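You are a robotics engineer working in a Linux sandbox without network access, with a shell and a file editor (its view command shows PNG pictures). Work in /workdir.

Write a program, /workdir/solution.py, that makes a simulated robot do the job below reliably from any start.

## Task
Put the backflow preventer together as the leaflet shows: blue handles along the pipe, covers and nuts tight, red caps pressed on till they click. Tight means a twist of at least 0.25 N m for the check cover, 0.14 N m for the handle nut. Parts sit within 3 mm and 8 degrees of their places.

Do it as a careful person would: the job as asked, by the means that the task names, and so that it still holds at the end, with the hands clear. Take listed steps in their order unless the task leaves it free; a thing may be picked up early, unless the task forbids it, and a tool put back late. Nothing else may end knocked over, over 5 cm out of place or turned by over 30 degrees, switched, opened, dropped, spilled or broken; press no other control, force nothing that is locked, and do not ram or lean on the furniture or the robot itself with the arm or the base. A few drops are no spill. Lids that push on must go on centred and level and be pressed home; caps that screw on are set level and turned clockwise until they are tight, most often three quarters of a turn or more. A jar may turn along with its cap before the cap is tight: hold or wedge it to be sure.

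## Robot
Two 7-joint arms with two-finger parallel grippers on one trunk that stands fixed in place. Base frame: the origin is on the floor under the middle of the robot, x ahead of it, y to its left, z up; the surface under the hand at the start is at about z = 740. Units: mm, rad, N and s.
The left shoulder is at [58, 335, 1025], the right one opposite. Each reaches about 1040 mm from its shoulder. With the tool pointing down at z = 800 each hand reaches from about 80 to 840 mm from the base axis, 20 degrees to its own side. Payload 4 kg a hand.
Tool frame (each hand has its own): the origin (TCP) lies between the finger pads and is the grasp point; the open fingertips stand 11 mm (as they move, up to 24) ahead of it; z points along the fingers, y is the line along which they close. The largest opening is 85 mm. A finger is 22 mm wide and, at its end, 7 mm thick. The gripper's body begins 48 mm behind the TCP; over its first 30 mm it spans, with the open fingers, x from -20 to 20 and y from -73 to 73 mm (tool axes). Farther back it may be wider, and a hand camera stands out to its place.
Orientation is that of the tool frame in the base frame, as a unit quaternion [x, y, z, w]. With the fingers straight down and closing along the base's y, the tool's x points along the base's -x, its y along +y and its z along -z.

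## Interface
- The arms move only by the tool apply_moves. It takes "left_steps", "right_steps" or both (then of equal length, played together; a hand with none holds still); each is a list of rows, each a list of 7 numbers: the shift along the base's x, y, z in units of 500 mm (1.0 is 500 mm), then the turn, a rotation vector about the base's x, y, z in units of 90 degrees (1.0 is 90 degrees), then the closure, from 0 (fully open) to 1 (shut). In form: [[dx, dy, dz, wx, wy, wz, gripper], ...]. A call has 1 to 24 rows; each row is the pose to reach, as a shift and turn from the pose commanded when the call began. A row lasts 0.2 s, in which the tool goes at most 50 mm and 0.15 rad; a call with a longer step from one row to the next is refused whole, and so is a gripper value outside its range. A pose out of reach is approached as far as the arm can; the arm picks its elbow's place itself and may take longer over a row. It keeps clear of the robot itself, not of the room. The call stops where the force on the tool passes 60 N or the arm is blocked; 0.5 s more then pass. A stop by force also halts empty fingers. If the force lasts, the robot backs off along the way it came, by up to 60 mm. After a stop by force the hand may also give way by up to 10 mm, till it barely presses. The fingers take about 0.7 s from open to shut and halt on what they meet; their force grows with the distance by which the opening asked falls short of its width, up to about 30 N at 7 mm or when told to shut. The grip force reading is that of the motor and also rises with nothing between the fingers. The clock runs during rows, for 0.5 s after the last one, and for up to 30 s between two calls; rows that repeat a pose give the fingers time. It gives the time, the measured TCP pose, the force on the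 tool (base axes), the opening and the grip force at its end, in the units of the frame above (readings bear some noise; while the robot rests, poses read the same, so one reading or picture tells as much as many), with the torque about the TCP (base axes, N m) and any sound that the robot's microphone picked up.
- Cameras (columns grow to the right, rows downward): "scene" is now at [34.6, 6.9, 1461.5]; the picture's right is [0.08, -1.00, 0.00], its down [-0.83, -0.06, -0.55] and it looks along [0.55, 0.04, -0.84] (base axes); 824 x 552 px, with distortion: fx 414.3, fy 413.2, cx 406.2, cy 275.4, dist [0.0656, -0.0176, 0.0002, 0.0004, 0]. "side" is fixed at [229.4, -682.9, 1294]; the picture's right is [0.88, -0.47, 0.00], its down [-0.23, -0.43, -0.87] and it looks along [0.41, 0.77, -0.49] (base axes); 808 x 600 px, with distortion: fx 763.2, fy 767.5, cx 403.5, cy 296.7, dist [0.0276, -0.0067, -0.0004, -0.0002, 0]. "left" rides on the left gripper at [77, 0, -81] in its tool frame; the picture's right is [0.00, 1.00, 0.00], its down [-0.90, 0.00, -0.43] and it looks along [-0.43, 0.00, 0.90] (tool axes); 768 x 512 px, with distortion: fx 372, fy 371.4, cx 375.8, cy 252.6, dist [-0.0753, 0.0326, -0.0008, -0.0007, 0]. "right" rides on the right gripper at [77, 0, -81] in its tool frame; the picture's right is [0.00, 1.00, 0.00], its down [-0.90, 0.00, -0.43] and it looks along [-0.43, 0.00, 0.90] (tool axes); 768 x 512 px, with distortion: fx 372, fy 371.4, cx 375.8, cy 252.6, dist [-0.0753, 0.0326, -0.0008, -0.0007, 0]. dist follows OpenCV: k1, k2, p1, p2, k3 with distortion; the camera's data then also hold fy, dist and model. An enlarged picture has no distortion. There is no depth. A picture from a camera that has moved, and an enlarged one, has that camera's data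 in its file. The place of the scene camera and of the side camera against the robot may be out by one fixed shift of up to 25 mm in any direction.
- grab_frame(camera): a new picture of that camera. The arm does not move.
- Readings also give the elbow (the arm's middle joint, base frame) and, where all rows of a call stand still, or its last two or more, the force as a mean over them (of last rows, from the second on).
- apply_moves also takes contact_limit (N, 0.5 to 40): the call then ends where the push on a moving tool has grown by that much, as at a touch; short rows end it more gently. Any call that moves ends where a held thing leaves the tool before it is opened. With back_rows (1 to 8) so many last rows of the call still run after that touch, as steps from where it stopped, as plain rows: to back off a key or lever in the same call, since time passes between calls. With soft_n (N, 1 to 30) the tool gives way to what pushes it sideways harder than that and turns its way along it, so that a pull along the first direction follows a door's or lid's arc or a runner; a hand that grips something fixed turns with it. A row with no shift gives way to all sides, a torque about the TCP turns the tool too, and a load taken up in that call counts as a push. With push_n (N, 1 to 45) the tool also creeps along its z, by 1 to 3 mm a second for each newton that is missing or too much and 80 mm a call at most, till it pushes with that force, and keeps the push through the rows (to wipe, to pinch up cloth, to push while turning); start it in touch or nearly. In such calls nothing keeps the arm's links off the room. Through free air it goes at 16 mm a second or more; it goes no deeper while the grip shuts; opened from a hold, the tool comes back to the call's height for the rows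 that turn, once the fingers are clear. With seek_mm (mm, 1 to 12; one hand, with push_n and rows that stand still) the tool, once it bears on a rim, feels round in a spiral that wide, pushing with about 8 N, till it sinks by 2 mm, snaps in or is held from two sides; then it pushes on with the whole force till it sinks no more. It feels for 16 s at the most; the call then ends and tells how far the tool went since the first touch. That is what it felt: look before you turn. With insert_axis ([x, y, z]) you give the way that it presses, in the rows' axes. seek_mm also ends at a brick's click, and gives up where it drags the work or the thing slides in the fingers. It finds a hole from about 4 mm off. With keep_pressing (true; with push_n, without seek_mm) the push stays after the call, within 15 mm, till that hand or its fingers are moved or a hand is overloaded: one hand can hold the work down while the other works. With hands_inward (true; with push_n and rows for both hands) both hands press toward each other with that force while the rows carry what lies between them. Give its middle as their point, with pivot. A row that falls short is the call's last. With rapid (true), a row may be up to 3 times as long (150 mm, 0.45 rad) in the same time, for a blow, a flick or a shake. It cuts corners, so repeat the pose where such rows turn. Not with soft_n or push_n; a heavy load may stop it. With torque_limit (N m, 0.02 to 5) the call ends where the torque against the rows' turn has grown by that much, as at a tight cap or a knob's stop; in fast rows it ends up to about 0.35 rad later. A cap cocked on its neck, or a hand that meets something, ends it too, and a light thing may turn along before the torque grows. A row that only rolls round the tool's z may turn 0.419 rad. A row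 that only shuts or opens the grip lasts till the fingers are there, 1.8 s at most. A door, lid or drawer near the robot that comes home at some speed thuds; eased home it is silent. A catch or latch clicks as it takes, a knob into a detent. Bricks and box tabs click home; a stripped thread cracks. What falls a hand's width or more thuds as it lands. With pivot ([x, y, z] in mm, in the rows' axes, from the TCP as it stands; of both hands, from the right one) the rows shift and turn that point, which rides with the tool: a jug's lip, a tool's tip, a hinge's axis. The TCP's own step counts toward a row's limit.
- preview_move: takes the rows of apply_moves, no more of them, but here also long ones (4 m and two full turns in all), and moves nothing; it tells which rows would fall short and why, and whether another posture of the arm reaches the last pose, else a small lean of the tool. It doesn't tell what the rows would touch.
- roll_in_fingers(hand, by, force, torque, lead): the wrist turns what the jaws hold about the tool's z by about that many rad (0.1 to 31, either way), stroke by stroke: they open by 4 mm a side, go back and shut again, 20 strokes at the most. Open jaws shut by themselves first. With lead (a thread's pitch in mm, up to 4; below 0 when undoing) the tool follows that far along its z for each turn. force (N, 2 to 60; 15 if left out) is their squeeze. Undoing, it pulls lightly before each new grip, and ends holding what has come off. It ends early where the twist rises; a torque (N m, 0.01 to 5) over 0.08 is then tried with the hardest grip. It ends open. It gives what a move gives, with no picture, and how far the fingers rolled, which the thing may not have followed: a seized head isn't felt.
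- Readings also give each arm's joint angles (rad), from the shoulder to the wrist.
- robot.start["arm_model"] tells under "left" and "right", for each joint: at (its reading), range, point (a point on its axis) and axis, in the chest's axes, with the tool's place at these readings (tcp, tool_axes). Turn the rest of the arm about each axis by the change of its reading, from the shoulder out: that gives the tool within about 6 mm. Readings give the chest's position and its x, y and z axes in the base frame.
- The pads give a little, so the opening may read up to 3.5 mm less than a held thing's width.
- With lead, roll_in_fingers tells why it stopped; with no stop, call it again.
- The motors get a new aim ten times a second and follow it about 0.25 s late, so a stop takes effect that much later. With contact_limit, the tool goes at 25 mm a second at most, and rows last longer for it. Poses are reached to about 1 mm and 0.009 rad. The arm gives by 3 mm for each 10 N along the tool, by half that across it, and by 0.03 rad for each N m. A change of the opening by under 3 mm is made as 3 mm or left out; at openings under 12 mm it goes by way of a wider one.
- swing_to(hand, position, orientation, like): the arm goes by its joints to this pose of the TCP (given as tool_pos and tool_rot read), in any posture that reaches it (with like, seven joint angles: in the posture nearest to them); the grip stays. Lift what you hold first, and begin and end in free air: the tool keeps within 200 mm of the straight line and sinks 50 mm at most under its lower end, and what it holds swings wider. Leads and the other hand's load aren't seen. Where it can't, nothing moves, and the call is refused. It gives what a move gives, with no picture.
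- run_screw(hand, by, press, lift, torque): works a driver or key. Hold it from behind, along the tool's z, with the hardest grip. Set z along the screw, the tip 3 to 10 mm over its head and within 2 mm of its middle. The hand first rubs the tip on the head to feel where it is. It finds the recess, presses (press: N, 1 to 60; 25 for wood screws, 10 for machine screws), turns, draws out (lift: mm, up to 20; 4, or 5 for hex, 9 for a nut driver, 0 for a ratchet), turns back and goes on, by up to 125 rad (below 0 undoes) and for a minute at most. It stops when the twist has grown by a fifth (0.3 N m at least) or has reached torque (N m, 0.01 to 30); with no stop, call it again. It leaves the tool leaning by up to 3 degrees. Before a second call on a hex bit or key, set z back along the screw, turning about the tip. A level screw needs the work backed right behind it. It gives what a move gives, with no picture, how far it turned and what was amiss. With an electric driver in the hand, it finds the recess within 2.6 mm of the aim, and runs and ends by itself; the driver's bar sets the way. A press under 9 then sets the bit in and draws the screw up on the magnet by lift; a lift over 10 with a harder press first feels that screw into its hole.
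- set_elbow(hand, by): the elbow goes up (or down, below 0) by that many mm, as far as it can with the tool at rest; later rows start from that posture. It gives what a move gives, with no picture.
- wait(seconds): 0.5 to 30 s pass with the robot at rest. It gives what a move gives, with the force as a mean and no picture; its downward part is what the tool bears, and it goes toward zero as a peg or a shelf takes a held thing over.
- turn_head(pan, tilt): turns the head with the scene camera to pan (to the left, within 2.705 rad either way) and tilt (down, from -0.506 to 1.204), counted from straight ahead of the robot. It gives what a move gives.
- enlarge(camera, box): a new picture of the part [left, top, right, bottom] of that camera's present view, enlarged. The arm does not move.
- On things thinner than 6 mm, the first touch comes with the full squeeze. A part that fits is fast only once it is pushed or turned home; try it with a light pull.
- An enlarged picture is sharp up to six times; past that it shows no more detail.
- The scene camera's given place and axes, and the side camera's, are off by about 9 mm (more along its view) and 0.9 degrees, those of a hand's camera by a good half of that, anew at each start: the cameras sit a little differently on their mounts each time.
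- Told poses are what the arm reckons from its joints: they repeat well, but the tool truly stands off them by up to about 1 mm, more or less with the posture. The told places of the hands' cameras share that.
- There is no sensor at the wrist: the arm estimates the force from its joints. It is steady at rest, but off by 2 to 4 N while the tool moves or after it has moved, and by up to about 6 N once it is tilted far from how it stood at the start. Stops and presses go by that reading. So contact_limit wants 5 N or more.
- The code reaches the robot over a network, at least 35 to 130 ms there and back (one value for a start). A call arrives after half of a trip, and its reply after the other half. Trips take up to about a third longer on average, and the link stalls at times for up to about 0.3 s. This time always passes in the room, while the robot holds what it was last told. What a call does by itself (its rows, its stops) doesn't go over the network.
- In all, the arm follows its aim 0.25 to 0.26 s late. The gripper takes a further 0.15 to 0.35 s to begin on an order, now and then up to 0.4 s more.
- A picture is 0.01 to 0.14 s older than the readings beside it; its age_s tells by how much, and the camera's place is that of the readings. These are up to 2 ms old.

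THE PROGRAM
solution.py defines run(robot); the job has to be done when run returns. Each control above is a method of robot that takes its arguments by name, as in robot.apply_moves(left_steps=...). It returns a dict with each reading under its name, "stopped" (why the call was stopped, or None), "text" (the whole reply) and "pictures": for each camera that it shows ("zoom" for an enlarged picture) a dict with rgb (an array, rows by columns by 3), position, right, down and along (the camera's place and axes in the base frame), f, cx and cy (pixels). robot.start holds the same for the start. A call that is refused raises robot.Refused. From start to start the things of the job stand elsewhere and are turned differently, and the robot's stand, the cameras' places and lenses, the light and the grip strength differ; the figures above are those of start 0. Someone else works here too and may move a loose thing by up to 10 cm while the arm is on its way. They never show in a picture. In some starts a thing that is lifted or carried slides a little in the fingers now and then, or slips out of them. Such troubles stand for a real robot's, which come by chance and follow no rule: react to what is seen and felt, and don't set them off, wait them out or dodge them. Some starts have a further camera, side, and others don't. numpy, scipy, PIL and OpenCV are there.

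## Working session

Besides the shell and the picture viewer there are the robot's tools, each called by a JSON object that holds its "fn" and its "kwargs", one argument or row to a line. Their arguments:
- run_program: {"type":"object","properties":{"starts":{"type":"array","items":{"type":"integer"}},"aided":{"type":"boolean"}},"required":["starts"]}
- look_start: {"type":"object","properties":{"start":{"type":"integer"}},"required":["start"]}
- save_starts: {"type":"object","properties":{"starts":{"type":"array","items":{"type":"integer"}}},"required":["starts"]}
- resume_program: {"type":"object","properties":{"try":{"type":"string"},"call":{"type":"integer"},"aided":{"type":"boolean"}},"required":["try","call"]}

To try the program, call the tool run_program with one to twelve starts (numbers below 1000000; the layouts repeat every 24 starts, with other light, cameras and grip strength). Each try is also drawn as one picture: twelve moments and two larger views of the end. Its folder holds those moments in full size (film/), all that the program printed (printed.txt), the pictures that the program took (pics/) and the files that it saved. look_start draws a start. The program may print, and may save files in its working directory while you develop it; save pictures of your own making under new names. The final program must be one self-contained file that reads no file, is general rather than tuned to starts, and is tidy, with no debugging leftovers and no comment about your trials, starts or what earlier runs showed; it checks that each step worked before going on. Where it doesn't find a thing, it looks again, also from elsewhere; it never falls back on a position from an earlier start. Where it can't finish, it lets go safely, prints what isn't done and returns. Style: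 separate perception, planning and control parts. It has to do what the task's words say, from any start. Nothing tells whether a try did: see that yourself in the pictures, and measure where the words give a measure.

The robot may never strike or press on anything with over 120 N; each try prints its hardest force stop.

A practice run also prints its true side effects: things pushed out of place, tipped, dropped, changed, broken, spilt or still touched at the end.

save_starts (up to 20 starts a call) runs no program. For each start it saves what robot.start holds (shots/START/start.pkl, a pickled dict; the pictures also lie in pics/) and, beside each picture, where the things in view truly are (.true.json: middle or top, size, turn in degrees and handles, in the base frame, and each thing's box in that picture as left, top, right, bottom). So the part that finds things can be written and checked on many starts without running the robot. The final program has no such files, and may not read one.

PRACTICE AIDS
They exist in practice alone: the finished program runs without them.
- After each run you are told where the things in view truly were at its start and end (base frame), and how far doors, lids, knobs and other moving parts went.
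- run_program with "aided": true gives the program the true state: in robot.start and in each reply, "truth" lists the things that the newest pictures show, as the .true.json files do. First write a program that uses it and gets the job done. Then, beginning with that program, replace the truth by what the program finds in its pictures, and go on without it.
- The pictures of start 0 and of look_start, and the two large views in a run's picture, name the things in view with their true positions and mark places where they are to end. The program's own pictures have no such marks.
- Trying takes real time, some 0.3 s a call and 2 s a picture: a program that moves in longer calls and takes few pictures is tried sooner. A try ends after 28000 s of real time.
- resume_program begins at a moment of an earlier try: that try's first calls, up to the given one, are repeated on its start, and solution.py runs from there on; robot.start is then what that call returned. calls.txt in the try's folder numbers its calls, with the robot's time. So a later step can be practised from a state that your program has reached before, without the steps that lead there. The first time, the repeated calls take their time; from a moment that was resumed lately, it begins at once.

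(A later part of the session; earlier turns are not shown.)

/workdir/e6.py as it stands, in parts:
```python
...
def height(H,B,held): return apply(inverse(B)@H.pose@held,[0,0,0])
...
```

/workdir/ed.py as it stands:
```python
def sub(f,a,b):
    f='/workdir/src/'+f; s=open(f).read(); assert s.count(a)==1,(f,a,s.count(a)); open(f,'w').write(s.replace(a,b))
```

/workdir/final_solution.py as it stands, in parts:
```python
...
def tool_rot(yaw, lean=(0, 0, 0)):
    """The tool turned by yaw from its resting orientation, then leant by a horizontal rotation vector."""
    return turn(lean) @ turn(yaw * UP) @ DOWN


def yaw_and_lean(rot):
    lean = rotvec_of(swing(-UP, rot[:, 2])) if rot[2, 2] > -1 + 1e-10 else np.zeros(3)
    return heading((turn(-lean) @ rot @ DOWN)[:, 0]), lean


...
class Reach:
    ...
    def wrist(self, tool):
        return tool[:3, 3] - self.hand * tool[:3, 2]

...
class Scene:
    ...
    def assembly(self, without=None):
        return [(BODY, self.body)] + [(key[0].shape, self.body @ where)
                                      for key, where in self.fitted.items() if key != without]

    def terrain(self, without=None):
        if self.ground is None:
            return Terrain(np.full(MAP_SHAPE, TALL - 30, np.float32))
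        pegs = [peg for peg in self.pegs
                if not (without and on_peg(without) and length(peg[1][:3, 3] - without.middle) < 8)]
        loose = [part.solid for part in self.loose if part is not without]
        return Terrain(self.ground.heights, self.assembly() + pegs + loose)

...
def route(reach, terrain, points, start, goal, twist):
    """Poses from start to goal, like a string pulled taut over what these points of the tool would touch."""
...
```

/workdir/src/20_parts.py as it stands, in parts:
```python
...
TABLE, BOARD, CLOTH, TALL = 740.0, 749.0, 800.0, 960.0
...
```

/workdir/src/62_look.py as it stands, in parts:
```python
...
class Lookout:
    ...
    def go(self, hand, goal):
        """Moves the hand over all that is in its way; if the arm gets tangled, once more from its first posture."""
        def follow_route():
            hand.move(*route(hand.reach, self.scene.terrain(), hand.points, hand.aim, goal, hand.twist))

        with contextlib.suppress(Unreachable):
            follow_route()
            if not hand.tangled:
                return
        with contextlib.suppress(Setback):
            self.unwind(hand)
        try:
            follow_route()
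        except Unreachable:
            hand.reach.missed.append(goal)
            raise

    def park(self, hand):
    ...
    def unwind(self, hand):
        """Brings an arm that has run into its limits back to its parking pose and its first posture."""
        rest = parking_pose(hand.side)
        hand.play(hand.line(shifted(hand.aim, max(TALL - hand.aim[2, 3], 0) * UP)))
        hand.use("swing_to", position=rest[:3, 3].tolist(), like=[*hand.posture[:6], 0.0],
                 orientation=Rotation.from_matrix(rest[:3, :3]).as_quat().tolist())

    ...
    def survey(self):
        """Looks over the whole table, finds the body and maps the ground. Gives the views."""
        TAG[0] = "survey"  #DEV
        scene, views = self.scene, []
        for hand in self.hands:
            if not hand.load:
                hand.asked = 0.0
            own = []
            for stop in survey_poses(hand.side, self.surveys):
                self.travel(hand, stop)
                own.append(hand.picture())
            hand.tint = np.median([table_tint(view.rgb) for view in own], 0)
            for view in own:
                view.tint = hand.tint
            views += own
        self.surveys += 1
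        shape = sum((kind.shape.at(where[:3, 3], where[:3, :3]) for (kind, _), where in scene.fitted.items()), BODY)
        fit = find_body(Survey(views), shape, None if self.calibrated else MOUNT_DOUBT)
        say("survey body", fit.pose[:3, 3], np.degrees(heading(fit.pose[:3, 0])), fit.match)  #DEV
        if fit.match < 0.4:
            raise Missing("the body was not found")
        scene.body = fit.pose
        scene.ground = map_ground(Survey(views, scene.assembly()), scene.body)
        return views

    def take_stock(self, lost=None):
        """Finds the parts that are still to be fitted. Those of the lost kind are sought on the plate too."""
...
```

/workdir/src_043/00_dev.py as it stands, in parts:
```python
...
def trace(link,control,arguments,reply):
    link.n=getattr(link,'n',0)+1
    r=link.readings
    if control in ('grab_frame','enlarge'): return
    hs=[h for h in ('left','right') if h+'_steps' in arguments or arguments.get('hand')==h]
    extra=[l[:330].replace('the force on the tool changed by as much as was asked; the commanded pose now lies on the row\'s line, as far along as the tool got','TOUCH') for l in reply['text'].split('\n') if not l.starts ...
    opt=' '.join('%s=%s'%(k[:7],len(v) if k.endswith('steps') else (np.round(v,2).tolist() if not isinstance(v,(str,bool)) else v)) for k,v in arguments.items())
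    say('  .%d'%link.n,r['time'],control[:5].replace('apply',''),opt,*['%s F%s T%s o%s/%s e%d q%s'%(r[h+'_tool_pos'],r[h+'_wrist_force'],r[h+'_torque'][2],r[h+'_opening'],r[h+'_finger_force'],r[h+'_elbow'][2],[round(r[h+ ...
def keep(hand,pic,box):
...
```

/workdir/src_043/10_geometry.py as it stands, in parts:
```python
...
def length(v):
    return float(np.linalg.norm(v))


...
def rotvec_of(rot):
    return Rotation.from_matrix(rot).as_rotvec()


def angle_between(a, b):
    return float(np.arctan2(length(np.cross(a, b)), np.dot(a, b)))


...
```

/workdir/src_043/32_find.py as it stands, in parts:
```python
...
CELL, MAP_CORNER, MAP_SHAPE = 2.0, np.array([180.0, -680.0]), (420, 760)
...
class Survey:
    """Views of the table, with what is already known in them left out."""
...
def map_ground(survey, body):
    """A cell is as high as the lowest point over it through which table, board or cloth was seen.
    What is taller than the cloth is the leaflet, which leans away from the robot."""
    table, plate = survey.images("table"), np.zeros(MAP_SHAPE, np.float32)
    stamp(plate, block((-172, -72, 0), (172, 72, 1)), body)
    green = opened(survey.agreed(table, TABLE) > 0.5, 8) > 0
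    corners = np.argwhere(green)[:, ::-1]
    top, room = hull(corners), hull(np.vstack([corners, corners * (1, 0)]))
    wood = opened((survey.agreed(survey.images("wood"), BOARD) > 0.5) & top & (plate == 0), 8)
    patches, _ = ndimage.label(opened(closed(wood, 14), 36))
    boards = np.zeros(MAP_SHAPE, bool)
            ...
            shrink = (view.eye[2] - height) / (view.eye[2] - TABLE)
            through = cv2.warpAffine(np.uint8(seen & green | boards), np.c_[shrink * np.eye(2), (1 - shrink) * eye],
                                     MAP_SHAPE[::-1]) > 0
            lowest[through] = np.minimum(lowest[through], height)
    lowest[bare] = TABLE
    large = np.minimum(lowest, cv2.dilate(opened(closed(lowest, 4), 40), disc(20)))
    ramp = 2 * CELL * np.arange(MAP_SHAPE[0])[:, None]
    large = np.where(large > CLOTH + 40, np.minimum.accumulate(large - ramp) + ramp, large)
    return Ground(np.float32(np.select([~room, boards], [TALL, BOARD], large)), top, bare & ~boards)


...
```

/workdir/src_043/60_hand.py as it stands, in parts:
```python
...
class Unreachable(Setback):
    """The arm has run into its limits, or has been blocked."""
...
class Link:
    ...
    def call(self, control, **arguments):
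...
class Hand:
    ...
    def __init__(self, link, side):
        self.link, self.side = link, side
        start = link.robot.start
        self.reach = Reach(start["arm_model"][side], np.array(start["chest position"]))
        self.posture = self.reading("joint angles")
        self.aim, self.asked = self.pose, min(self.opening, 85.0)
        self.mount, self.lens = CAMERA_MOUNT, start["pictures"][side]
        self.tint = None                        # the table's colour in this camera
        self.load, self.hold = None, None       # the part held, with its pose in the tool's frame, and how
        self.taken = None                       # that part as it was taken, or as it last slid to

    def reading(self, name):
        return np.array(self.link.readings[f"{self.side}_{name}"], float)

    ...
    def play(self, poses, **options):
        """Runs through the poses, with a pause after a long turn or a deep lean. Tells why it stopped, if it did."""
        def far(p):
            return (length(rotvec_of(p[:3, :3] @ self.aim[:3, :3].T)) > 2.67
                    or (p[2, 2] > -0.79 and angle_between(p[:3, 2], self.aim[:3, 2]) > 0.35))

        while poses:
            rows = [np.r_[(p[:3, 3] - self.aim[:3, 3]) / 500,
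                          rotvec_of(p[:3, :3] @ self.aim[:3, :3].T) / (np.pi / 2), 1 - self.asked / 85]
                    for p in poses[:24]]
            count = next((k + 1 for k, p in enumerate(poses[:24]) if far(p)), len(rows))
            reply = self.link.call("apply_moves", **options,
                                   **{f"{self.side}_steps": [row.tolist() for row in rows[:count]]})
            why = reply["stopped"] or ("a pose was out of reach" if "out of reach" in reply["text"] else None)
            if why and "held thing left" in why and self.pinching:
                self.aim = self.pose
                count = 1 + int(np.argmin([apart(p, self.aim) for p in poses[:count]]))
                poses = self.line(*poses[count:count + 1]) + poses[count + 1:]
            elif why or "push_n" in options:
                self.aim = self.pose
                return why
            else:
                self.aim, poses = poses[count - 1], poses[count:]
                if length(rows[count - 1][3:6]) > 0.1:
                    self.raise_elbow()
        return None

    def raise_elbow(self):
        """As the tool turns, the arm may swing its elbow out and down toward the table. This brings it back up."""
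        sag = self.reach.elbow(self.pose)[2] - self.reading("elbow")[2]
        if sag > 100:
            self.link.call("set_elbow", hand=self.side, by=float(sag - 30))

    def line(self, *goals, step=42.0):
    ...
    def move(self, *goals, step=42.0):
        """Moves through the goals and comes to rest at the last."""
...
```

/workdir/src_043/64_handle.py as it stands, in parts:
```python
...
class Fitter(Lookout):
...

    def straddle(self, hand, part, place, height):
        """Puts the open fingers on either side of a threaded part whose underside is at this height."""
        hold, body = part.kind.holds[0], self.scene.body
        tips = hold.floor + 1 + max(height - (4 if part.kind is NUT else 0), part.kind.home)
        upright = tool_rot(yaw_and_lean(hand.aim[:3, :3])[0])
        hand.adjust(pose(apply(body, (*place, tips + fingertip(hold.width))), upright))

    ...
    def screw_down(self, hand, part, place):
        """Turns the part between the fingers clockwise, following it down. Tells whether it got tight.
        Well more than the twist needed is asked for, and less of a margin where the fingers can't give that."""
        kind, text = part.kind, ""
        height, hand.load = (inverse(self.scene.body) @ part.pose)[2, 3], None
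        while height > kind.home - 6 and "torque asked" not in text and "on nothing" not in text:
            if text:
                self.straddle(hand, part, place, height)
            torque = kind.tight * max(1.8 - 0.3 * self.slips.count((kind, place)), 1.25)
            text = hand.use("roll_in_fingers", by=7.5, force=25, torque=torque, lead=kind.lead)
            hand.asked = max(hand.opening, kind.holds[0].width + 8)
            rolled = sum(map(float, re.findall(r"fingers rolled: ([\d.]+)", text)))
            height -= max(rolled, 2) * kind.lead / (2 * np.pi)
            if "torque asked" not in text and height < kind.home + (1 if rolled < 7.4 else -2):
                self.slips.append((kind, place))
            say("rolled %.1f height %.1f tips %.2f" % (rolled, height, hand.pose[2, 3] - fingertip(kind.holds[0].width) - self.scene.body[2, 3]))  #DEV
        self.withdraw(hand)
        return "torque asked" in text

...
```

```bash
cd /workdir && grep -n "no room" -B22 -A4 runs/044_start206/say.txt | cut -c1-420 | head -50; echo; grep -h "roll_ " runs/044_start2{09,10}/say.txt | cut -c1-330 | head -24
```

```text
716-  .690 1443.5  contact=6.0 right_s=6 [402.4, 14.8, 853.2] F[-1.8, 1.7, 4.7] T0.0 o12.8/18.9 e1365 q[-0.2, 0.2, 0.9, -0.1]
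717-lowered short 0.56 [0.14 0.26]
718-  .691 1445.2  push_n=6 insert_=[0, 0, -1] right_s=6 [402.4, 14.8, 853.2] F[-1.7, 0.7, 6.2] T0.0 o12.8/18.7 e1365 q[-0.2, 0.2, 0.9, -0.1]
719-  .692 1478.5 roll_ hand=right by=7.5 force=25 torque=0.25 lead=1.25 [402.3, 15.1, 851.1] F[0.5, -0.1, 0.6] T-0.01 o21.2/0.1 e1367 q[0.1, -0.1, 0.8, -1.0] fingers rolled: 7.505 strokes: 4
720-rolled 7.5 height 84.8 tips 86.61
721-  .693 1479.7  right_s=3 [402.1, 14.8, 846.9] F[-0.2, -1.0, 0.5] T0.03 o21.2/0.0 e1362 q[0.1, -0.1, 0.9, -1.0]
722-  .694 1513.3 roll_ hand=right by=7.5 force=25 torque=0.25 lead=1.25 [402.7, 15.7, 846.3] F[1.0, 0.2, 0.3] T-0.01 o21.2/0.1 e1355 q[0.4, -0.3, 0.9, -2.0] fingers rolled: 7.505 strokes: 4
723-rolled 7.5 height 83.3 tips 81.81
724-  .695 1514.5  right_s=3 [402.0, 14.7, 846.1] F[-0.3, -1.3, 1.0] T-0.06 o21.2/0.0 e1355 q[0.4, -0.3, 0.9, -2.0]
725-  .696 1547.6 roll_ hand=right by=7.5 force=25 torque=0.25 lead=1.25 [402.2, 15.5, 845.0] F[0.7, 0.7, 0.1] T0.08 o21.2/0.0 e1334 q[0.8, -0.6, 1.0, -3.1] fingers rolled: 7.505 strokes: 3
726-rolled 7.5 height 81.8 tips 80.51
727-  .697 1548.8  right_s=3 [402.2, 15.4, 844.9] F[0.7, -0.5, -1.2] T0.09 o21.2/0.1 e1332 q[0.8, -0.6, 1.0, -3.0]
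728-  .698 1592.4 roll_ hand=right by=7.5 force=25 torque=0.25 lead=1.25 [402.3, 15.3, 843.9] F[-0.1, 0.8, -2.0] T0.06 o21.2/0.0 e1361 q[0.3, -0.2, 0.8, -1.5] fingers rolled: 7.505 strokes: 4
729-rolled 7.5 height 80.3 tips 79.41
730-  .699 1593.5  right_s=3 [402.4, 14.4, 844.8] F[-0.2, 0.4, 0.0] T0.05 o21.2/0.1 e1360 q[0.3, -0.2, 0.9, -1.5]
731-  .700 1627.5 roll_ hand=right by=7.5 force=25 torque=0.25 lead=1.25 [402.8, 15.2, 843.5] F[-1.1, -1.1, 0.2] T0.0 o21.2/0.0 e1348 q[0.6, -0.5, 0.9, -2.5] fingers rolled: 7.505 strokes: 4
732-rolled 7.5 height 78.8 tips 79.01
733-  .701 1628.7  right_s=3 [402.3, 14.9, 845.3] F[-2.0, 0.2, -0.3] T0.01 o21.2/0.1 e1347 q[0.6, -0.5, 0.9, -2.5]
734-  .702 1695.2 roll_ hand=right by=7.5 force=25 torque=0.25 lead=1.25 [402.2, 14.8, 846.6] F[-1.4, -1.2, -0.5] T-0.06 o20.3/0.0 e1076 q[1.9, -1.4, 1.9, -3.1] fingers rolled: 3.91 strokes: 10
735-rolled 3.9 height 78.1 tips 82.11
736-  .703 1696.4  right_s=3 [402.2, 14.8, 846.6] F[-1.2, -1.2, -0.5] T-0.04 o20.3/0.0 e1076 q[1.9, -1.4, 1.9, -3.1]
737-  .704 1697.6  right_s=3 [402.2, 14.8, 846.6] F[-1.3, -1.3, -0.4] T-0.05 o20.3/0.1 e1076 q[1.9, -1.4, 1.9, -3.1]
738:  .705 1728.8 roll_ hand=right by=7.5 force=25 torque=0.21 lead=1.25 [402.4, 14.8, 846.7] F[-1.9, 0.0, -0.3] T-0.1 o13.1/26.7 e1076 q[1.9, -1.4, 1.9, -3.1] fingers rolled: 0.035 strokes: 5 stopped: the arm has no room for the strokes
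739-rolled 0.0 height 77.7 tips 82.21
740-  .706 1730.1  right_s=3 [402.4, 14.7, 846.7] F[-2.0, -0.3, -0.1] T-0.04 o21.2/0.1 e1076 q[1.9, -1.4, 1.9, -3.1]
741-  .707 1731.3  right_s=3 [402.4, 14.7, 846.7] F[-1.8, -0.4, -0.3] T-0.04 o21.2/0.1 e1075 q[1.9, -1.4, 1.9, -3.1]
742:  .708 1761.5 roll_ hand=right by=7.5 force=25 torque=0.18 lead=1.25 [402.4, 14.8, 846.7] F[-2.0, -0.5, -0.6] T-0.06 o12.8/26.2 e1068 q[1.9, -1.4, 1.9, -3.1] fingers rolled: 0.035 strokes: 5 stopped: the arm has no room for the strokes
743-rolled 0.0 height 77.3 tips 82.21
744-  .709 1762.7  right_s=3 [402.3, 14.7, 846.7] F[-1.9, -0.5, -0.6] T-0.03 o21.2/0.1 e1070 q[1.9, -1.4, 1.9, -3.1]
745-  .710 1763.9  right_s=3 [402.3, 14.7, 846.7] F[-1.9, -0.5, -0.8] T-0.03 o21.2/0.0 e1070 q[1.9, -1.4, 1.9, -3.1]
746:  .711 1793.7 roll_ hand=right by=7.5 force=25 torque=0.18 lead=1.25 [402.3, 14.7, 846.8] F[-2.4, -0.5, -1.0] T-0.04 o12.8/26.8 e1068 q[1.9, -1.4, 1.9, -3.1] fingers rolled: 0.035 strokes: 5 stopped: the arm has no room for the strokes
747-rolled 0.0 height 76.9 tips 82.31
748-  .712 1794.9  right_s=3 [402.3, 14.7, 846.8] F[-2.3, -0.3, -1.0] T-0.02 o21.2/0.1 e1068 q[1.9, -1.4, 1.9, -3.1]
749-  .713 1796.1  right_s=3 [402.3, 14.7, 846.8] F[-2.3, -0.5, -0.9] T-0.03 o21.2/0.1 e1068 q[1.9, -1.4, 1.9, -3.1]
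750:  .714 1823.3 roll_ hand=right by=7.5 force=25 torque=0.18 lead=1.25 [402.2, 14.7, 847.0] F[-2.0, -0.8, -1.0] T-0.06 o12.8/26.6 e1069 q[1.9, -1.4, 1.9, -3.1] fingers rolled: 0.035 strokes: 5 stopped: the arm has no room for the strokes
751-rolled 0.0 height 76.5 tips 82.51
752-  .715 1825.0  right_s=3 [402.2, 14.7, 846.9] F[-2.1, -0.6, -1.0] T-0.03 o21.2/0.0 e1069 q[1.9, -1.4, 1.9, -3.1]
753-  .716 1826.1  right_s=3 [402.2, 14.7, 847.0] F[-2.0, -0.4, -1.1] T-0.04 o21.2/0.0 e1069 q[1.9, -1.4, 1.9, -3.1]
754:  .717 1855.3 roll_ hand=right by=7.5 force=25 torque=0.18 lead=1.25 [402.0, 14.7, 847.5] F[-1.2, -1.6, -1.3] T-0.06 o12.8/27.0 e1069 q[1.9, -1.4, 1.9, -3.1] fingers rolled: 0.035 strokes: 5 stopped: the arm has no room for the strokes
755-rolled 0.0 height 76.1 tips 83.01
756-  .718 1856.5  right_s=3 [402.0, 14.6, 847.4] F[-1.1, -2.6, -2.4] T-0.04 o21.6/0.0 e1069 q[1.9, -1.4, 1.9, -3.1]
757-  .719 1857.7  right_s=3 [402.0, 14.7, 847.5] F[-1.1, -2.5, -2.4] T-0.01 o21.6/0.1 e1069 q[1.9, -1.4, 1.9, -3.1]
758:  .720 1885.4 roll_ hand=right by=7.5 force=25 torque=0.18 lead=1.25 [402.3, 15.0, 849.8] F[1.1, -0.7, -1.5] T0.04 o7.6/26.8 e1071 q[1.9, -1.4, 1.9, -3.1] fingers rolled: 0.035 strokes: 5 stopped: the arm has no room for the strokes
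759-rolled 0.0 height 75.7 tips 85.31
760-  .721 1886.7  right_s=3 [402.3, 14.9, 849.8] F[0.8, -0.8, -1.7] T0.06 o21.2/0.0 e1071 q[1.9, -1.4, 1.9, -3.1] right hand out of reach, approached as far as the arm can: row 1 (row 1: joint 7 at its end (1 is at the shoulder); short by 5.0 mm and 0.017 rad)
761-SETBACK nut Unreachable a pose was out of reach
762-  .722 1887.9  right_s=2 [402.3, 14.9, 849.8] F[1.0, -0.9, -1.7] T0.02 o29.2/0.1 e1071 q[1.9, -1.4, 1.9, -3.1]

  .459 828.8 roll_ hand=left by=7.5 force=25 torque=0.45 lead=1.5 [617.1, 83.0, 867.8] F[0.4, 0.2, -0.2] T-0.07 o48.8/0.1 e1285 q[-0.4, 0.4, 1.2, 0.9] fingers rolled: 7.505 strokes: 4
  .461 866.0 roll_ hand=left by=7.5 force=25 torque=0.45 lead=1.5 [616.9, 83.5, 866.5] F[0.3, 1.6, 1.1] T-0.06 o48.8/0.0 e1273 q[-0.6, 0.5, 1.2, 2.1] fingers rolled: 7.505 strokes: 4
  .463 896.3 roll_ hand=left by=7.5 force=25 torque=0.45 lead=1.5 [616.4, 83.2, 865.1] F[-0.7, 0.3, 0.6] T-0.09 o48.8/0.1 e1278 q[-0.6, 0.5, 1.2, 1.9] fingers rolled: 3.334 strokes: 3 stopped: the twist at the wrist rose to the torque asked for
  .492 979.7 roll_ hand=right by=7.5 force=25 torque=0.45 lead=1.5 [551.0, 31.2, 867.3] F[1.3, -1.3, 0.7] T0.07 o48.8/0.0 e1292 q[0.2, -0.2, 1.2, -1.0] fingers rolled: 7.505 strokes: 4
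  .494 1016.6 roll_ hand=right by=7.5 force=25 torque=0.45 lead=1.5 [551.3, 31.3, 864.8] F[1.0, -2.0, 1.2] T-0.04 o48.8/0.1 e1286 q[0.5, -0.4, 1.2, -2.1] fingers rolled: 7.505 strokes: 4
  .496 1056.6 roll_ hand=right by=7.5 force=25 torque=0.45 lead=1.5 [551.4, 30.9, 863.6] F[0.8, -0.5, -1.1] T0.16 o48.8/0.0 e1296 q[-0.1, 0.1, 1.2, -0.1] fingers rolled: 3.84 strokes: 4 stopped: the twist at the wrist rose to the torque asked for
  .632 1323.5 roll_ hand=right by=7.5 force=25 torque=0.25 lead=1.25 [485.0, -24.2, 849.4] F[1.9, 0.5, 0.7] T0.14 o21.2/0.2 e1347 q[0.1, -0.1, 0.9, -1.1] fingers rolled: 7.505 strokes: 4
  .634 1358.6 roll_ hand=right by=7.5 force=25 torque=0.25 lead=1.25 [485.1, -24.1, 844.1] F[0.6, -1.1, 1.2] T0.02 o20.0/0.1 e1336 q[0.4, -0.4, 1.0, -2.1] fingers rolled: 7.505 strokes: 4
  .636 1402.6 roll_ hand=right by=7.5 force=25 torque=0.25 lead=1.25 [485.4, -24.2, 843.7] F[1.0, -0.9, -0.5] T0.09 o21.2/0.1 e1343 q[-0.0, 0.0, 0.9, -0.5] fingers rolled: 7.505 strokes: 4
  .638 1421.1 roll_ hand=right by=7.5 force=25 torque=0.25 lead=1.25 [485.3, -24.3, 843.4] F[0.2, -0.8, 0.6] T-0.02 o20.8/0.1 e1323 q[0.6, -0.5, 1.0, -2.6] fingers rolled: 1.693 strokes: 3 stopped: it turns too hard, or the strokes slip, at about 0.13 N m
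  .640 1465.3 roll_ hand=right by=7.5 force=25 torque=0.25 lead=1.25 [485.2, -24.3, 843.5] F[1.1, -0.9, 0.4] T0.04 o22.8/0.1 e1344 q[0.1, -0.1, 0.9, -1.0] fingers rolled: 7.505 strokes: 4
  .642 1496.0 roll_ hand=right by=7.5 force=25 torque=0.25 lead=1.25 [485.3, -24.4, 843.4] F[2.7, -1.3, -0.5] T0.04 o23.2/0.2 e1335 q[0.4, -0.3, 1.0, -1.9] fingers rolled: 4.922 strokes: 4 stopped: the twist at the wrist rose to the torque asked for
  .702 1634.6 roll_ hand=left by=7.5 force=25 torque=0.25 lead=1.25 [682.7, 138.1, 849.7] F[-1.3, 1.4, 0.1] T-0.1 o21.2/0.0 e1254 q[-0.3, 0.2, 1.2, 1.1] fingers rolled: 7.505 strokes: 4
  .704 1670.0 roll_ hand=left by=7.5 force=25 torque=0.25 lead=1.25 [682.8, 137.9, 845.6] F[0.7, -0.2, 1.6] T0.02 o21.2/0.1 e1238 q[-0.5, 0.4, 1.3, 2.3] fingers rolled: 7.505 strokes: 4
  .706 1713.6 roll_ hand=left by=7.5 force=25 torque=0.25 lead=1.25 [683.3, 137.9, 843.6] F[-0.5, 0.4, 0.0] T0.12 o21.2/0.0 e1249 q[-0.1, 0.1, 1.3, 0.5] fingers rolled: 7.505 strokes: 4
  .708 1748.4 roll_ hand=left by=7.5 force=25 torque=0.25 lead=1.25 [683.2, 138.2, 844.0] F[-0.2, 0.4, 0.2] T0.08 o21.2/0.1 e1242 q[-0.4, 0.3, 1.3, 1.6] fingers rolled: 7.505 strokes: 4
  .710 1783.0 roll_ hand=left by=7.5 force=25 torque=0.25 lead=1.25 [683.4, 137.8, 843.6] F[1.2, 0.7, 1.1] T0.07 o21.2/0.2 e1227 q[-0.6, 0.5, 1.3, 2.8] fingers rolled: 7.505 strokes: 3
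  .712 1806.2 roll_ hand=left by=7.5 force=25 torque=0.25 lead=1.25 [683.4, 137.7, 844.7] F[0.2, 1.4, -0.2] T0.13 o20.0/0.1 e1252 q[-0.0, 0.0, 1.2, 0.2] fingers rolled: 0.192 strokes: 2 stopped: the twist at the wrist rose to the torque asked for
  .584 1074.1 roll_ hand=right by=7.5 force=25 torque=0.45 lead=1.5 [516.8, 85.0, 868.8] F[-0.4, 0.1, -0.2] T0.09 o48.8/0.1 e1288 q[-0.1, 0.1, 1.2, -1.3] fingers rolled: 7.505 strokes: 4
  .586 1111.1 roll_ hand=right by=7.5 force=25 torque=0.45 lead=1.5 [516.3, 84.4, 865.5] F[-1.0, -0.4, -1.0] T0.1 o48.8/0.0 e1288 q[0.3, -0.3, 1.2, -2.3] fingers rolled: 7.505 strokes: 4
  .588 1150.6 roll_ hand=right by=7.5 force=25 torque=0.45 lead=1.5 [516.3, 84.6, 863.2] F[-0.1, -0.8, -1.1] T0.15 o48.8/0.0 e1287 q[-0.2, 0.1, 1.2, -0.3] fingers rolled: 3.84 strokes: 4 stopped: the twist at the wrist rose to the torque asked for
  .619 1244.2 roll_ hand=left by=7.5 force=25 torque=0.45 lead=1.5 [598.9, 101.3, 867.2] F[-1.3, -0.7, 0.9] T0.07 o48.8/0.1 e1292 q[-0.6, 0.5, 1.2, 0.8] fingers rolled: 7.505 strokes: 4
  .621 1281.2 roll_ hand=left by=7.5 force=25 torque=0.45 lead=1.5 [599.0, 100.9, 865.9] F[-0.2, -1.1, 1.3] T0.01 o48.8/0.0 e1286 q[-0.7, 0.6, 1.2, 2.0] fingers rolled: 7.505 strokes: 4
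  .623 1311.6 roll_ hand=left by=7.5 force=25 torque=0.45 lead=1.5 [598.9, 100.8, 865.0] F[0.0, -0.1, -0.2] T0.11 o48.8/0.2 e1292 q[-0.6, 0.5, 1.2, 1.8] fingers rolled: 3.351 strokes: 3 stopped: the twist at the wrist rose to the torque asked for
```

```bash
cd /workdir && cp -r src src_044 && grep -n "heights\|\.top\b\|widened\|\.gap(" src/*.py | grep -v DEV; sed -n 81,87p src/32_find.py; sed -n 1,14p src/20_parts.py; grep -n "FLATS" src/*.py; cat src/10_a_header.py
```

```text
src/20_parts.py:46:    heights = np.interp(turns, (-4, -3.08, 3.08, 4), (-16, -15.25, 15.25, 16))
src/20_parts.py:47:    return np.stack([6.8 * np.cos(2 * np.pi * turns), 6.8 * np.sin(2 * np.pi * turns), heights], -1)
src/20_parts.py:58:    heights: tuple                  # points of the axis to go for, the best first
src/32_find.py:70:def stamp(heights, shape, where):
src/32_find.py:71:    """Raises a map of heights to a solid's upper faces."""
src/32_find.py:74:    tops, layer = points[faces, 2].max(1), np.zeros_like(heights)
src/32_find.py:78:    np.maximum(heights, layer, out=heights)
src/32_find.py:83:    """The fixed things: the heights of table, boards and whatever is large; where the table is, and where bare."""
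src/32_find.py:84:    heights: np.ndarray
src/32_find.py:163:    heights, scores = np.arange(floors[0] + min(size, kind.middle[2]), floors[1] + kind.middle[2], 5), []
src/32_find.py:164:    for height in heights:
src/32_find.py:170:        yield cell_points(row, column, heights[np.argmax([score[row, column] for score in scores])])
src/32_find.py:308:    tall = (ground.heights > BOARD) & (cv2.dilate(ground.heights, disc(80)) > CLOTH + 40)
src/32_find.py:309:    survey.confine(cv2.erode(np.uint8(ground.top), disc(6)) & cv2.erode(np.uint8(~tall), disc(20)))
src/32_find.py:310:    area = cv2.erode(np.uint8(ground.top), disc(40), borderValue=0) & cv2.erode(np.uint8(~tall), disc(26))
src/42_plan.py:29:    """A map of heights, which tells how far points stay above it."""
src/42_plan.py:31:    def __init__(self, heights, solids=()):
src/42_plan.py:32:        self.heights = heights.copy()
src/42_plan.py:34:            stamp(self.heights, shape, where)
src/42_plan.py:35:        self.widened = lru_cache(None)(lambda by: cv2.dilate(self.heights, disc(by)))
src/42_plan.py:39:        return float((points[:, 2] - self.widened(aside)[cells(points)]).min())
src/42_plan.py:60:        return Terrain(self.ground.heights, self.assembly() + pegs + loose)
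src/42_plan.py:78:        heights = np.array([min(p[2, 3] + max(25 - terrain.gap(p, points, 12), 0), TALL + 70) for p in way])
src/42_plan.py:80:            heights[1:-1] = np.maximum(heights[1:-1], (heights[:-2] + heights[2:]) / 2)
src/42_plan.py:81:        way = [reach.pulled_in(shifted(p, (z - p[2, 3]) * UP)) if z > p[2, 3] + 1 else p for p, z in zip(way, heights)]
src/42_plan.py:98:        if strain < np.inf and terrain.gap(tool, np.vstack([HAND_POINTS, finger_points(60)]), 12) > 20:
src/42_plan.py:100:            hidden = terrain.gap(pose(target), np.outer(np.linspace(0.2, 1, 25), sight)) < 0
src/42_plan.py:229:                for (rank, height), depth in itertools.product(enumerate(hold.heights), (7, 5, 3.5, 2)):
src/42_plan.py:265:        gap = min(terrain.gap(tool, fingers), terrain.gap(tool, finger_points(grip.hold.width)))
src/42_plan.py:266:        if gap > -5 and terrain.gap(tool, HAND_POINTS, 6) > 4:
src/42_plan.py:270:                          + sum(3 * (terrain.gap(tool, fingers, aside) < min(gap, 0) - 2) for aside in (4, 10))
src/42_plan.py:294:        drop = max(0.8 - terrain.gap(tool, fingers), 4 - terrain.gap(tool, HAND_POINTS, 6), 0)
src/42_plan.py:316:    room, spots = depth_in((closed(scene.ground.bare, 2) > 0) & (terrain.heights <= TABLE)), []
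@dataclass
class Ground:
    """The fixed things: the heights of table, boards and whatever is large; where the table is, and where bare."""
    heights: np.ndarray
    top: np.ndarray
    bare: np.ndarray



# ======================================================================================
# The things of the job. A part's frame has its origin under its middle and z along its axis.
# The body's frame has its origin under the plate, x along the pipe and the cocks toward -y.
# ======================================================================================

TABLE, BOARD, CLOTH, TALL = 740.0, 749.0, 800.0, 960.0
CHAMBERS, STEMS = [(-42, 0), (42, 0)], [(-128, 0), (128, 0)]
COCKS = [(-86, -40), (0, -40), (86, -40)]


def pipework_shape():
    shape = rod(16, -110, 110).at((0, 0, 42), turn(Y * np.pi / 2))
src/20_parts.py:97:FLATS, CORNERS = tuple(range(0, 360, 60)), tuple(range(30, 360, 60))
src/20_parts.py:114:             holds=[Hold(31.4, (34,), FLATS, floor=26, pitch=0.09), Hold(54, (9,), pitch=-1)])
src/20_parts.py:118:           tight=0.14, lead=1.25, holds=[Hold(13.1, (3.2,), FLATS, floor=1, pitch=0.09),
src/20_parts.py:119:                                         Hold(13.1, (3.2,), FLATS, pitch=-1), Hold(15, (3.2,), CORNERS, pitch=-1)])
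src/64_handle.py:210:                        heading(local[:3, 0]) + np.radians(FLATS))
"""Puts the backflow preventer together in the leaflet's order: caps, seats, poppets, springs, gaskets, covers,
handles, nuts.

Perception  The hands' cameras survey the table. The body and the parts are found by their colours and measured by
            fitting their shapes to close-ups; the cameras' mounts are calibrated on the body.
Planning    A height map and a model of the arms' reach give the routes, the viewpoints, the grips, and the spots
            where a part that lies badly is set down to be taken anew.
Control     Each part is looked at before it is taken, in the hand, and at its place. Caps are pressed till they
            click, covers and nuts are turned to a torque. After a setback the hands are cleared, the table is
            surveyed again if need be, and the earliest step that is not done is taken up.
"""
```

```bash
cd /workdir && sed -n 135,361p src/42_plan.py
```

```text
def plan_slide(reaches, scene):
    """The shift of the body over bare table that best brings it within reach."""
    footprint = np.zeros(MAP_SHAPE, np.float32)
    stamp(footprint, block((-174, -74, 0), (174, 74, 1)), scene.body)
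    room = depth_in(closed(scene.ground.bare | (footprint > 0), 2) > 0)
    rim = apply(scene.body, box_points((-160, -60, 0), (160, 60, 1), 8))
    best = (reach_margin(reaches, scene.body) + 35, np.zeros(3))
    for shift in itertools.product(range(-280, 41, 10), range(-200, 201, 10), [0.0]):
        shift = np.array(shift)
        gaps = room[cells(rim + np.linspace(0, 1, 20)[:, None, None] * shift)].min(1)
        if gaps.min() >= min(gaps[0], 10) - 1:
            score = reach_margin(reaches, shifted(scene.body, shift)) + min(gaps[-1], 30) / 2 - 0.15 * length(shift)
            best = max(best, (score, shift), key=lambda pair: pair[0])
    return best[1]


def slide_grip(reach, body, shift):
    """The cost and the tool's pose for dragging the body with a finger in each chamber."""
    middle, options = apply(body, (0, 0, 83)), []
    for lean, side in itertools.product((0, 0.1, 0.2), (1, -1)):
        tool = pose(middle, tool_rot(heading(body[:3, 0]) + side * np.pi / 2,
                                     lean * level(reach.azimuth(middle) - np.pi / 2)))
        options.append((reach.strain(tool, tool @ pose(-42 * UP), shifted(tool, shift)) + 80 * lean, tool))
    return min(options, key=lambda option: option[0])


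# ---- Taking a part to its place

def assign(reaches, scene, kind, baffled):
    """Which loose part of this kind to take next, with which arm, and to which place. One that blocks a place is first.

    baffled lists the arms that have found no way to take a part, each with where that part was."""
    def effort(part, place, reach):
        at_part = reach.spare(pose(part.middle + 70 * UP, DOWN))
        at_place = reach.spare(pose(apply(scene.body, (*place, kind.entry + 56)), DOWN))
        return (max(20 - at_part, 0) * (0.3 if at_part > -130 else 3) + 0.3 * max(25 - at_place, 0)
                + 60 * (at_place < 0) + 0.01 * length(part.middle - reach.shoulder)
                + sum(150 for arm, point in baffled if arm is reach and length(point - part.middle) < 15)
                - 1000 * blocks(part, scene.body, place))

    def best_arm(part, place):
        return min((effort(part, place, reach), arm) for arm, reach in enumerate(reaches))

    parts = scene.parts(kind)
    pairs = min((list(zip(parts, places)) for places in itertools.permutations(scene.free_places(kind))),
                key=lambda pairs: sum(best_arm(*pair)[0] for pair in pairs))
    part, place = min(pairs, key=lambda pair: best_arm(*pair))
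    return part, best_arm(part, place)[1], place


@dataclass(eq=False)
class Grip:
    """A way to take a part. Grips of one family differ only by a turn about the part's axis."""
    part: Part
    hold: Hold
    tool: np.ndarray                # in the part's frame
    opening: float
    family: tuple
    cost: float

    @property
    def pose(self):
        return self.part.pose @ self.tool

    @property
    def approach(self):
        """The pose from which the fingers come straight down on the part."""
        nearest = apply(inverse(self.tool), self.part.kind.shape.vertices)[:, 2].min()
        ahead = 18 if self.hold is WALL_PINCH else fingertip(self.opening) - nearest + 8
        return self.pose @ pose(-ahead * UP)


def aspects(part):
    """The part's equivalent poses that are worth planning with; a round one gets a level y axis."""
    both = [part, part.flipped()] if part.kind.two_way else [part]
    for aspect in both:
        if len(both) == 1 or aspect.tilt < np.radians(110):
            spin = 0 if part.kind.spin or aspect.tilt < 0.01 else heading(aspect.pose[2, :3])
            yield Part(part.kind, aspect.pose @ pose(rot=turn(spin * UP)), part.match)


def on_peg(part):
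    return part.kind in (GASKET, NUT) and BOARD + 4 < part.foot < BOARD + 20 and np.sin(part.tilt) < 0.1


def pad_grips(part):
    """Grips with the part between the pads."""
    for hold in part.kind.holds:
        tip = fingertip(hold.width)
        pad = np.array(list(itertools.product((-11, 11), [0], (tip, tip - 38))))
        for line, pitch in itertools.product(hold.lines, range(-180, 180, 10)):
            rot = tool_rot(np.radians(line - 90)) @ turn(np.radians(pitch) * Y)
            if (part.pose[:3, :3] @ rot)[2, 2] < -np.cos(np.radians(47)):
                for (rank, height), depth in itertools.product(enumerate(hold.heights), (7, 5, 3.5, 2)):
                    tool = pose(height * UP + (depth - tip) * rot[:, 2], rot)
                    if apply(tool, pad)[:, 2].min() > hold.floor:
                        yield Grip(part, hold, tool, hold.width + 10, (id(hold), pitch, height, depth),
                                   3 * rank + 0.8 * (7 - depth) + 0.02 * abs(pitch))


def wall_grips(part):
    """Grips that pinch a ring's wall from within and without. Over a peg, the hand has to lean outward."""
    for roll, way in itertools.product(np.radians([36] if on_peg(part) else [0, 18]), np.radians(range(0, 360, 15))):
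        out = level(way)
        rot = tool_rot(way + np.pi / 2, roll * np.cross(UP, out))
        tip = 13.7 * out + 0.9 * UP + WALL_PINCH.width / 2 * (out * np.cos(roll) - UP * np.sin(roll))
        for side in (0, np.pi):
            yield Grip(part, WALL_PINCH, pose(tip - fingertip(WALL_PINCH.width) * rot[:, 2], rot @ turn(side * UP)),
                       15, (roll, side), -20.0)


def failures(part, tried):
    """How many of the grips that have failed were on this part."""
    return sum(length(old[:3, 3] - part.middle) < 45 for old in tried)


def grips_on(part, tried):
    """All grips on the part. After two failures to pinch a ring's wall, one try goes to its outside."""
    for aspect in aspects(part):
        if part.kind is GASKET and aspect.tilt < 0.8 and failures(part, tried) % 3 < 2:
            yield from wall_grips(aspect)
        yield from pad_grips(aspect)


def rated(reach, terrain, grips, tried=()):
    """Those of the grips that the arm can take, the best first. Those like one that has failed count for less."""
    possible = []
    for grip in grips:
        tool, fingers = grip.pose, finger_points(grip.opening)
        gap = min(terrain.gap(tool, fingers), terrain.gap(tool, finger_points(grip.hold.width)))
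        if gap > -5 and terrain.gap(tool, HAND_POINTS, 6) > 4:
            grip.cost += (reach.strain(tool, grip.approach, shifted(tool, 25 * UP))
                          + 20 * angle_between(tool[:3, 2], -UP) ** 2
                          + 15 * max((-2 if grip.hold is WALL_PINCH else 1.15) - gap, 0)
                          + sum(3 * (terrain.gap(tool, fingers, aside) < min(gap, 0) - 2) for aside in (4, 10))
                          + sum(20 * (abs(old[:3, 1] @ tool[:3, 1]) > 0.9 and old[:3, 2] @ tool[:3, 2] > 0.95)
                                for old in tried if length(old[:3, 3] - tool[:3, 3]) < 40))
            possible.append(grip)
    return sorted((grip for grip in possible if grip.cost < np.inf), key=lambda grip: grip.cost)


@dataclass
class Setting:
    """Where a held part is to be brought, and how far above that it has to be let go."""
    cost: float = np.inf
    target: np.ndarray = None
    drop: float = 0.0
    place: tuple = None             # the place on the body, or None for a spot on the table


def best_setting(reach, terrain, hold, held, targets, slack, rises):
    """The best of these poses to bring a part to, that is held at this pose in the tool's frame."""
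    best, grip = Setting(), inverse(held)
    fingers = np.vstack([finger_points(hold.width), finger_points(hold.width + 8)])
    if hold is WALL_PINCH and angle_between(held[:3, 2], -UP) > 0.4:
        fingers = fingers[np.hypot(*apply(grip, fingers)[:, :2].T) > 21]
    for target in targets:
        tool = target @ grip
        drop = max(0.8 - terrain.gap(tool, fingers), 4 - terrain.gap(tool, HAND_POINTS, 6), 0)
        if drop <= slack + 0.3:
            cost = (reach.strain(tool, *(shifted(tool, by * UP) for by in rises)) + 1.2 * drop
                    + 20 * angle_between(tool[:3, 2], -UP) ** 2)
            if cost < best.cost:
                best = Setting(cost, target, drop)
    return best


def fitting(reach, terrain, body, kind, place, hold, held):
    """How to fit a held part to its place."""
    if angle_between(held[:3, 2], -UP) > hold.pitch:
        return Setting()
    spins = (0, 180) if kind is HANDLE else range(0, 360, 15)
    targets = [body @ pose((*place, kind.rest), turn(np.radians(spin) * UP)) for spin in spins]
    setting = best_setting(reach, terrain, hold, held, targets, kind.slack, [kind.entry + 6 - kind.rest])
    setting.place = place
    return setting


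def free_spots(reaches, arm, scene, terrain, near):
    """The best spots of bare table for this arm to set a part down on, other than where it is, each with its cost."""
    room, spots = depth_in((closed(scene.ground.bare, 2) > 0) & (terrain.heights <= TABLE)), []
    for row, column in np.argwhere(room[::20, ::20] > 35) * 20:
        point = cell_points(row, column, TABLE)
        spare = [reach.spare(pose(point + 90 * UP, DOWN)) for reach in reaches]
        if length(point - near) > 30 and reaches[arm].spare(pose(point + 50 * UP, DOWN)) > 0:
            spots.append((0.2 * max(30 - min(spare), 0) + max(30 - max(spare), 0)
                          + 0.2 * max(80 - room[row, column], 0) + 0.01 * length(point - near), point))
    return sorted(spots, key=lambda spot: spot[0])[:12]


def laying_down(reach, terrain, spots, kind, hold, held, tilt, slack=4):
    """How to set a held part on the table with this tilt, so that it can be taken anew.
    One that is to lie is laid crosswise, where a hand can take it with its camera on either side."""
    best, line = Setting(), unit(held[1, :3] * (1, 1, 0))
    for rot in [turn(side * tilt * line) for side in ((1, -1) if tilt else (1,))]:
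        if (rot @ held[:3, :3].T)[2, 2] > -np.cos(np.radians(76)):
            continue
        lift = -(kind.shape.vertices @ rot[2]).min()
        rots = [turn(np.radians(yaw) * UP) @ rot for yaw in range(0, 360, 30)]
        for cost, point in spots:
            if cost < best.cost:
                targets = [pose(point + lift * UP, rot) for rot in rots if tilt < np.pi / 2 or abs(rot[0, 2]) < 0.45]
                setting = best_setting(reach, terrain, hold, held, targets, slack, [25])
                setting.cost += cost
                best = min(best, setting, key=lambda option: option.cost)
    return best


def plan_transfer(reaches, arm, scene, part, place, tried):
    """The best grip on a part and what to do with it: fit it if may be, else stand it or lay it on the table."""
    reach, terrain = reaches[arm], scene.terrain(without=part)
    grips = rated(reach, terrain, grips_on(part, tried), tried)
    spots = lru_cache(None)(lambda: free_spots(reaches, arm, scene, terrain, part.middle))
    ways = [(0, lambda grip: fitting(reach, terrain, scene.body, part.kind, place, grip.hold, inverse(grip.tool)))]
    for extra, tilt in ((50, 0), (80, part.kind.safe_tilt), (150, np.pi / 2)):
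        ways.append((extra, lambda grip, tilt=tilt: laying_down(reach, terrain, spots(), part.kind, grip.hold,
                                                                inverse(grip.tool), tilt)))
    best = (np.inf, None, None)
    for extra, way in ways:
        settings = {}
        for grip in itertools.takewhile(lambda grip: grip.cost + extra < best[0], grips):
            if grip.family not in settings:
                settings[grip.family] = way(grip)
            if grip.cost + extra + settings[grip.family].cost < best[0]:
                best = (grip.cost + extra + settings[grip.family].cost, grip, way)
    return best[1], best[2] and best[2](best[1])
```

```bash
cd /workdir && grep -n "def apart" -A4 src/10_geometry.py; python3 - <<'E'
from ed import sub
sub('20_parts.py','TABLE, BOARD, CLOTH, TALL = 740.0, 749.0, 800.0, 960.0','TABLE, BOARD, CLOTH, TALL, WALL = 740.0, 749.0, 800.0, 960.0, 1500.0')
sub('32_find.py','''    bare: np.ndarray

''','''    bare: np.ndarray

    @property
    def sides(self):
        """How far the table extends to the robot's left and to its right."""
        return np.abs(MAP_CORNER[1] + CELL * np.flatnonzero(self.top.any(0))[[-1, 0]])

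''')
sub('32_find.py','[TALL, BOARD], large))','[WALL, BOARD], large))')
sub('32_find.py','''which leans away from the robot."""''','''which leans away from the robot. Round the table may be walls."""''')
sub('60_hand.py','''        self.tint = None   ''','''        self.bound = 630.0                      # how far out to its side the arm has room
        self.tint = None   ''')
sub('60_hand.py','''    @property
    def pinching(self):''','''    @property
    def elbow_room(self):
        """How much farther the elbow may swing out to the side."""
        return self.bound - 75 - abs(self.reading("elbow")[1])

    @property
    def pinching(self):''')
sub('60_hand.py','''        """Runs through the poses, with a pause after a long turn or a deep lean. Tells why it stopped, if it did."""
        def far(p):
            return (length(rotvec_of(p[:3, :3] @ self.aim[:3, :3].T)) > 2.67
                    or (p[2, 2] > -0.79 and angle_between(p[:3, 2], self.aim[:3, 2]) > 0.35))
''','''        """Runs through the poses, and tells why it stopped, if it did. It pauses to see to the elbow after a long
        turn or a deep lean, and before the elbow can have used up its room."""
        def far(p):
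            turned = length(rotvec_of(p[:3, :3] @ self.aim[:3, :3].T))
            sway = 80 * turned + 0.6 * length(self.reach.wrist(p) - self.reach.wrist(self.aim))
            return (turned > 2.67 or sway > max(self.elbow_room, 50)
                    or (p[2, 2] > -0.79 and angle_between(p[:3, 2], self.aim[:3, 2]) > 0.35))
''')
sub('60_hand.py','''                if length(rows[count - 1][3:6]) > 0.1:''','''                if length(rows[count - 1][:6]) > 0.1:''')
sub('60_hand.py','''        """As the tool turns, the arm may swing its elbow out and down toward the table. This brings it back up."""
        sag = self.reach.elbow(self.pose)[2] - self.reading("elbow")[2]
        if sag > 100:
            self.link.call("set_elbow", hand=self.side, by=float(sag - 30))
''','''        """As the tool moves, the arm may swing its elbow down to the table or out to a wall. This lifts it back."""
        top, elbow = self.reach.elbow(self.pose), self.reading("elbow")
        cramped, sag = self.elbow_room < 60 and abs(elbow[1]) > abs(top[1]) + 30, top[2] - elbow[2]
        if cramped or sag > 100:
            self.link.call("set_elbow", hand=self.side, by=float(max(sag, 0) + 5 if cramped else sag - 30))
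''')
sub('62_look.py','''        def follow_route():
            hand.move(*route(hand.reach, self.scene.terrain(), hand.points, hand.aim, goal, hand.twist))

        with contextlib.suppress(Unreachable):
            follow_route()
            if not hand.tangled:
                return
        with contextlib.suppress(Setback):
            self.unwind(hand)
        try:
            follow_route()
        except Unreachable:
            hand.reach.missed.append(goal)
            raise
''','''        for last in (False, True):
            try:
                hand.move(*route(hand.reach, self.scene.terrain(), hand.points, hand.aim, goal, hand.twist))
                if last or not hand.tangled:
                    return
            except Unreachable as setback:
                if last or "something outside" in str(setback):
                    hand.reach.missed.append(goal)
                    raise
            with contextlib.suppress(Setback):
                self.unwind(hand)
''')
sub('62_look.py','''        scene.ground = map_ground(Survey(views, scene.assembly()), scene.body)
''','''        scene.ground = map_ground(Survey(views, scene.assembly()), scene.body)
        for hand, side in zip(self.hands, scene.ground.sides):
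            hand.bound = max(hand.bound, side)
''')
sub('64_handle.py','''        """Puts the open fingers on either side of a threaded part whose underside is at this height."""
''','''        """Puts the open fingers on either side of a threaded part whose underside is at this height.
        A wrist that has been turned far clockwise goes back by two flats."""
''')
sub('64_handle.py','''        upright = tool_rot(yaw_and_lean(hand.aim[:3, :3])[0])
''','''        upright = tool_rot(yaw_and_lean(hand.aim[:3, :3])[0] + np.radians(120) * (unwind and hand.twist < -1.3))
''')
sub('64_handle.py','def straddle(self, hand, part, place, height):','def straddle(self, hand, part, place, height, unwind=False):')
sub('64_handle.py','''                self.straddle(hand, part, place, height)
            torque''','''                self.straddle(hand, part, place, height, unwind=True)
            torque''')
sub('64_handle.py','by=7.5, force=25','by=2 * np.pi, force=25')
sub('64_handle.py','''            rolled = sum(''','''            if "no room" in text:
                raise Unreachable(f"the arm has no room to turn the {kind.name}")
            rolled = sum(''')
sub('64_handle.py','rolled < 7.4','rolled < 6.2')
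sub('00_dev.py',"o%s/%s e%d q%s'%(","o%s/%s e%d,%d q%s'%(")
sub('00_dev.py',"r[h+'_elbow'][2],","r[h+'_elbow'][1],r[h+'_elbow'][2],")
E
grep -n "def straddle" -A42 src/64_handle.py; python3 final.py
```

```text
83:def apart(a, b):
84-    """A distance between two poses, in which a turn by 0.1 rad counts as 14 mm."""
85-    return length((a - b) * (100, 100, 100, 1))
86-
87-
199:    def straddle(self, hand, part, place, height, unwind=False):
200-        """Puts the open fingers on either side of a threaded part whose underside is at this height.
201-        A wrist that has been turned far clockwise goes back by two flats."""
202-        hold, body = part.kind.holds[0], self.scene.body
203-        tips = hold.floor + 1 + max(height - (4 if part.kind is NUT else 0), part.kind.home)
204-        upright = tool_rot(yaw_and_lean(hand.aim[:3, :3])[0] + np.radians(120) * (unwind and hand.twist < -1.3))
205-        hand.adjust(pose(apply(body, (*place, tips + fingertip(hold.width))), upright))
206-
207-    def regrip(self, hand, part, place):
208-        """Brings the open fingers round a threaded part, in line with its flats."""
209-        kind, local = part.kind, inverse(self.scene.body) @ part.pose
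210-        self.stand_over(hand, place, local[2, 3] + 2 * kind.middle[2] + 8, kind.holds[0].width + 12,
211-                        heading(local[:3, 0]) + np.radians(FLATS))
212-        self.straddle(hand, part, place, local[2, 3])
213-
214-    def screw_down(self, hand, part, place):
215-        """Turns the part between the fingers clockwise, following it down. Tells whether it got tight.
216-        Well more than the twist needed is asked for, and less of a margin where the fingers can't give that."""
217-        kind, text = part.kind, ""
218-        height, hand.load = (inverse(self.scene.body) @ part.pose)[2, 3], None
219-        while height > kind.home - 6 and "torque asked" not in text and "on nothing" not in text:
220-            if text:
221-                self.straddle(hand, part, place, height, unwind=True)
222-            torque = kind.tight * max(1.8 - 0.3 * self.slips.count((kind, place)), 1.25)
223-            text = hand.use("roll_in_fingers", by=2 * np.pi, force=25, torque=torque, lead=kind.lead)
224-            hand.asked = max(hand.opening, kind.holds[0].width + 8)
225-            if "no room" in text:
226-                raise Unreachable(f"the arm has no room to turn the {kind.name}")
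227-            rolled = sum(map(float, re.findall(r"fingers rolled: ([\d.]+)", text)))
228-            height -= max(rolled, 2) * kind.lead / (2 * np.pi)
229-            if "torque asked" not in text and height < kind.home + (1 if rolled < 6.2 else -2):
230-                self.slips.append((kind, place))
231-            say("rolled %.1f height %.1f tips %.2f" % (rolled, height, hand.pose[2, 3] - fingertip(kind.holds[0].width) - self.scene.body[2, 3]))  #DEV
232-        self.withdraw(hand)
233-        return "torque asked" in text
234-
235-    def unscrew(self, hand, part, place):
236-        """Backs off a part that has jammed on its thread."""
237-        kind = part.kind
238-        depth = max(kind.rest - (inverse(self.scene.body) @ part.pose)[2, 3], 0)
239-        self.regrip(hand, part, place)
240-        hand.use("roll_in_fingers", by=-min(3 + 2 * np.pi * depth / kind.lead, 30), force=40, lead=-kind.lead)
241-        hand.grip(kind.holds[0].width + 10)
2362 lines
```

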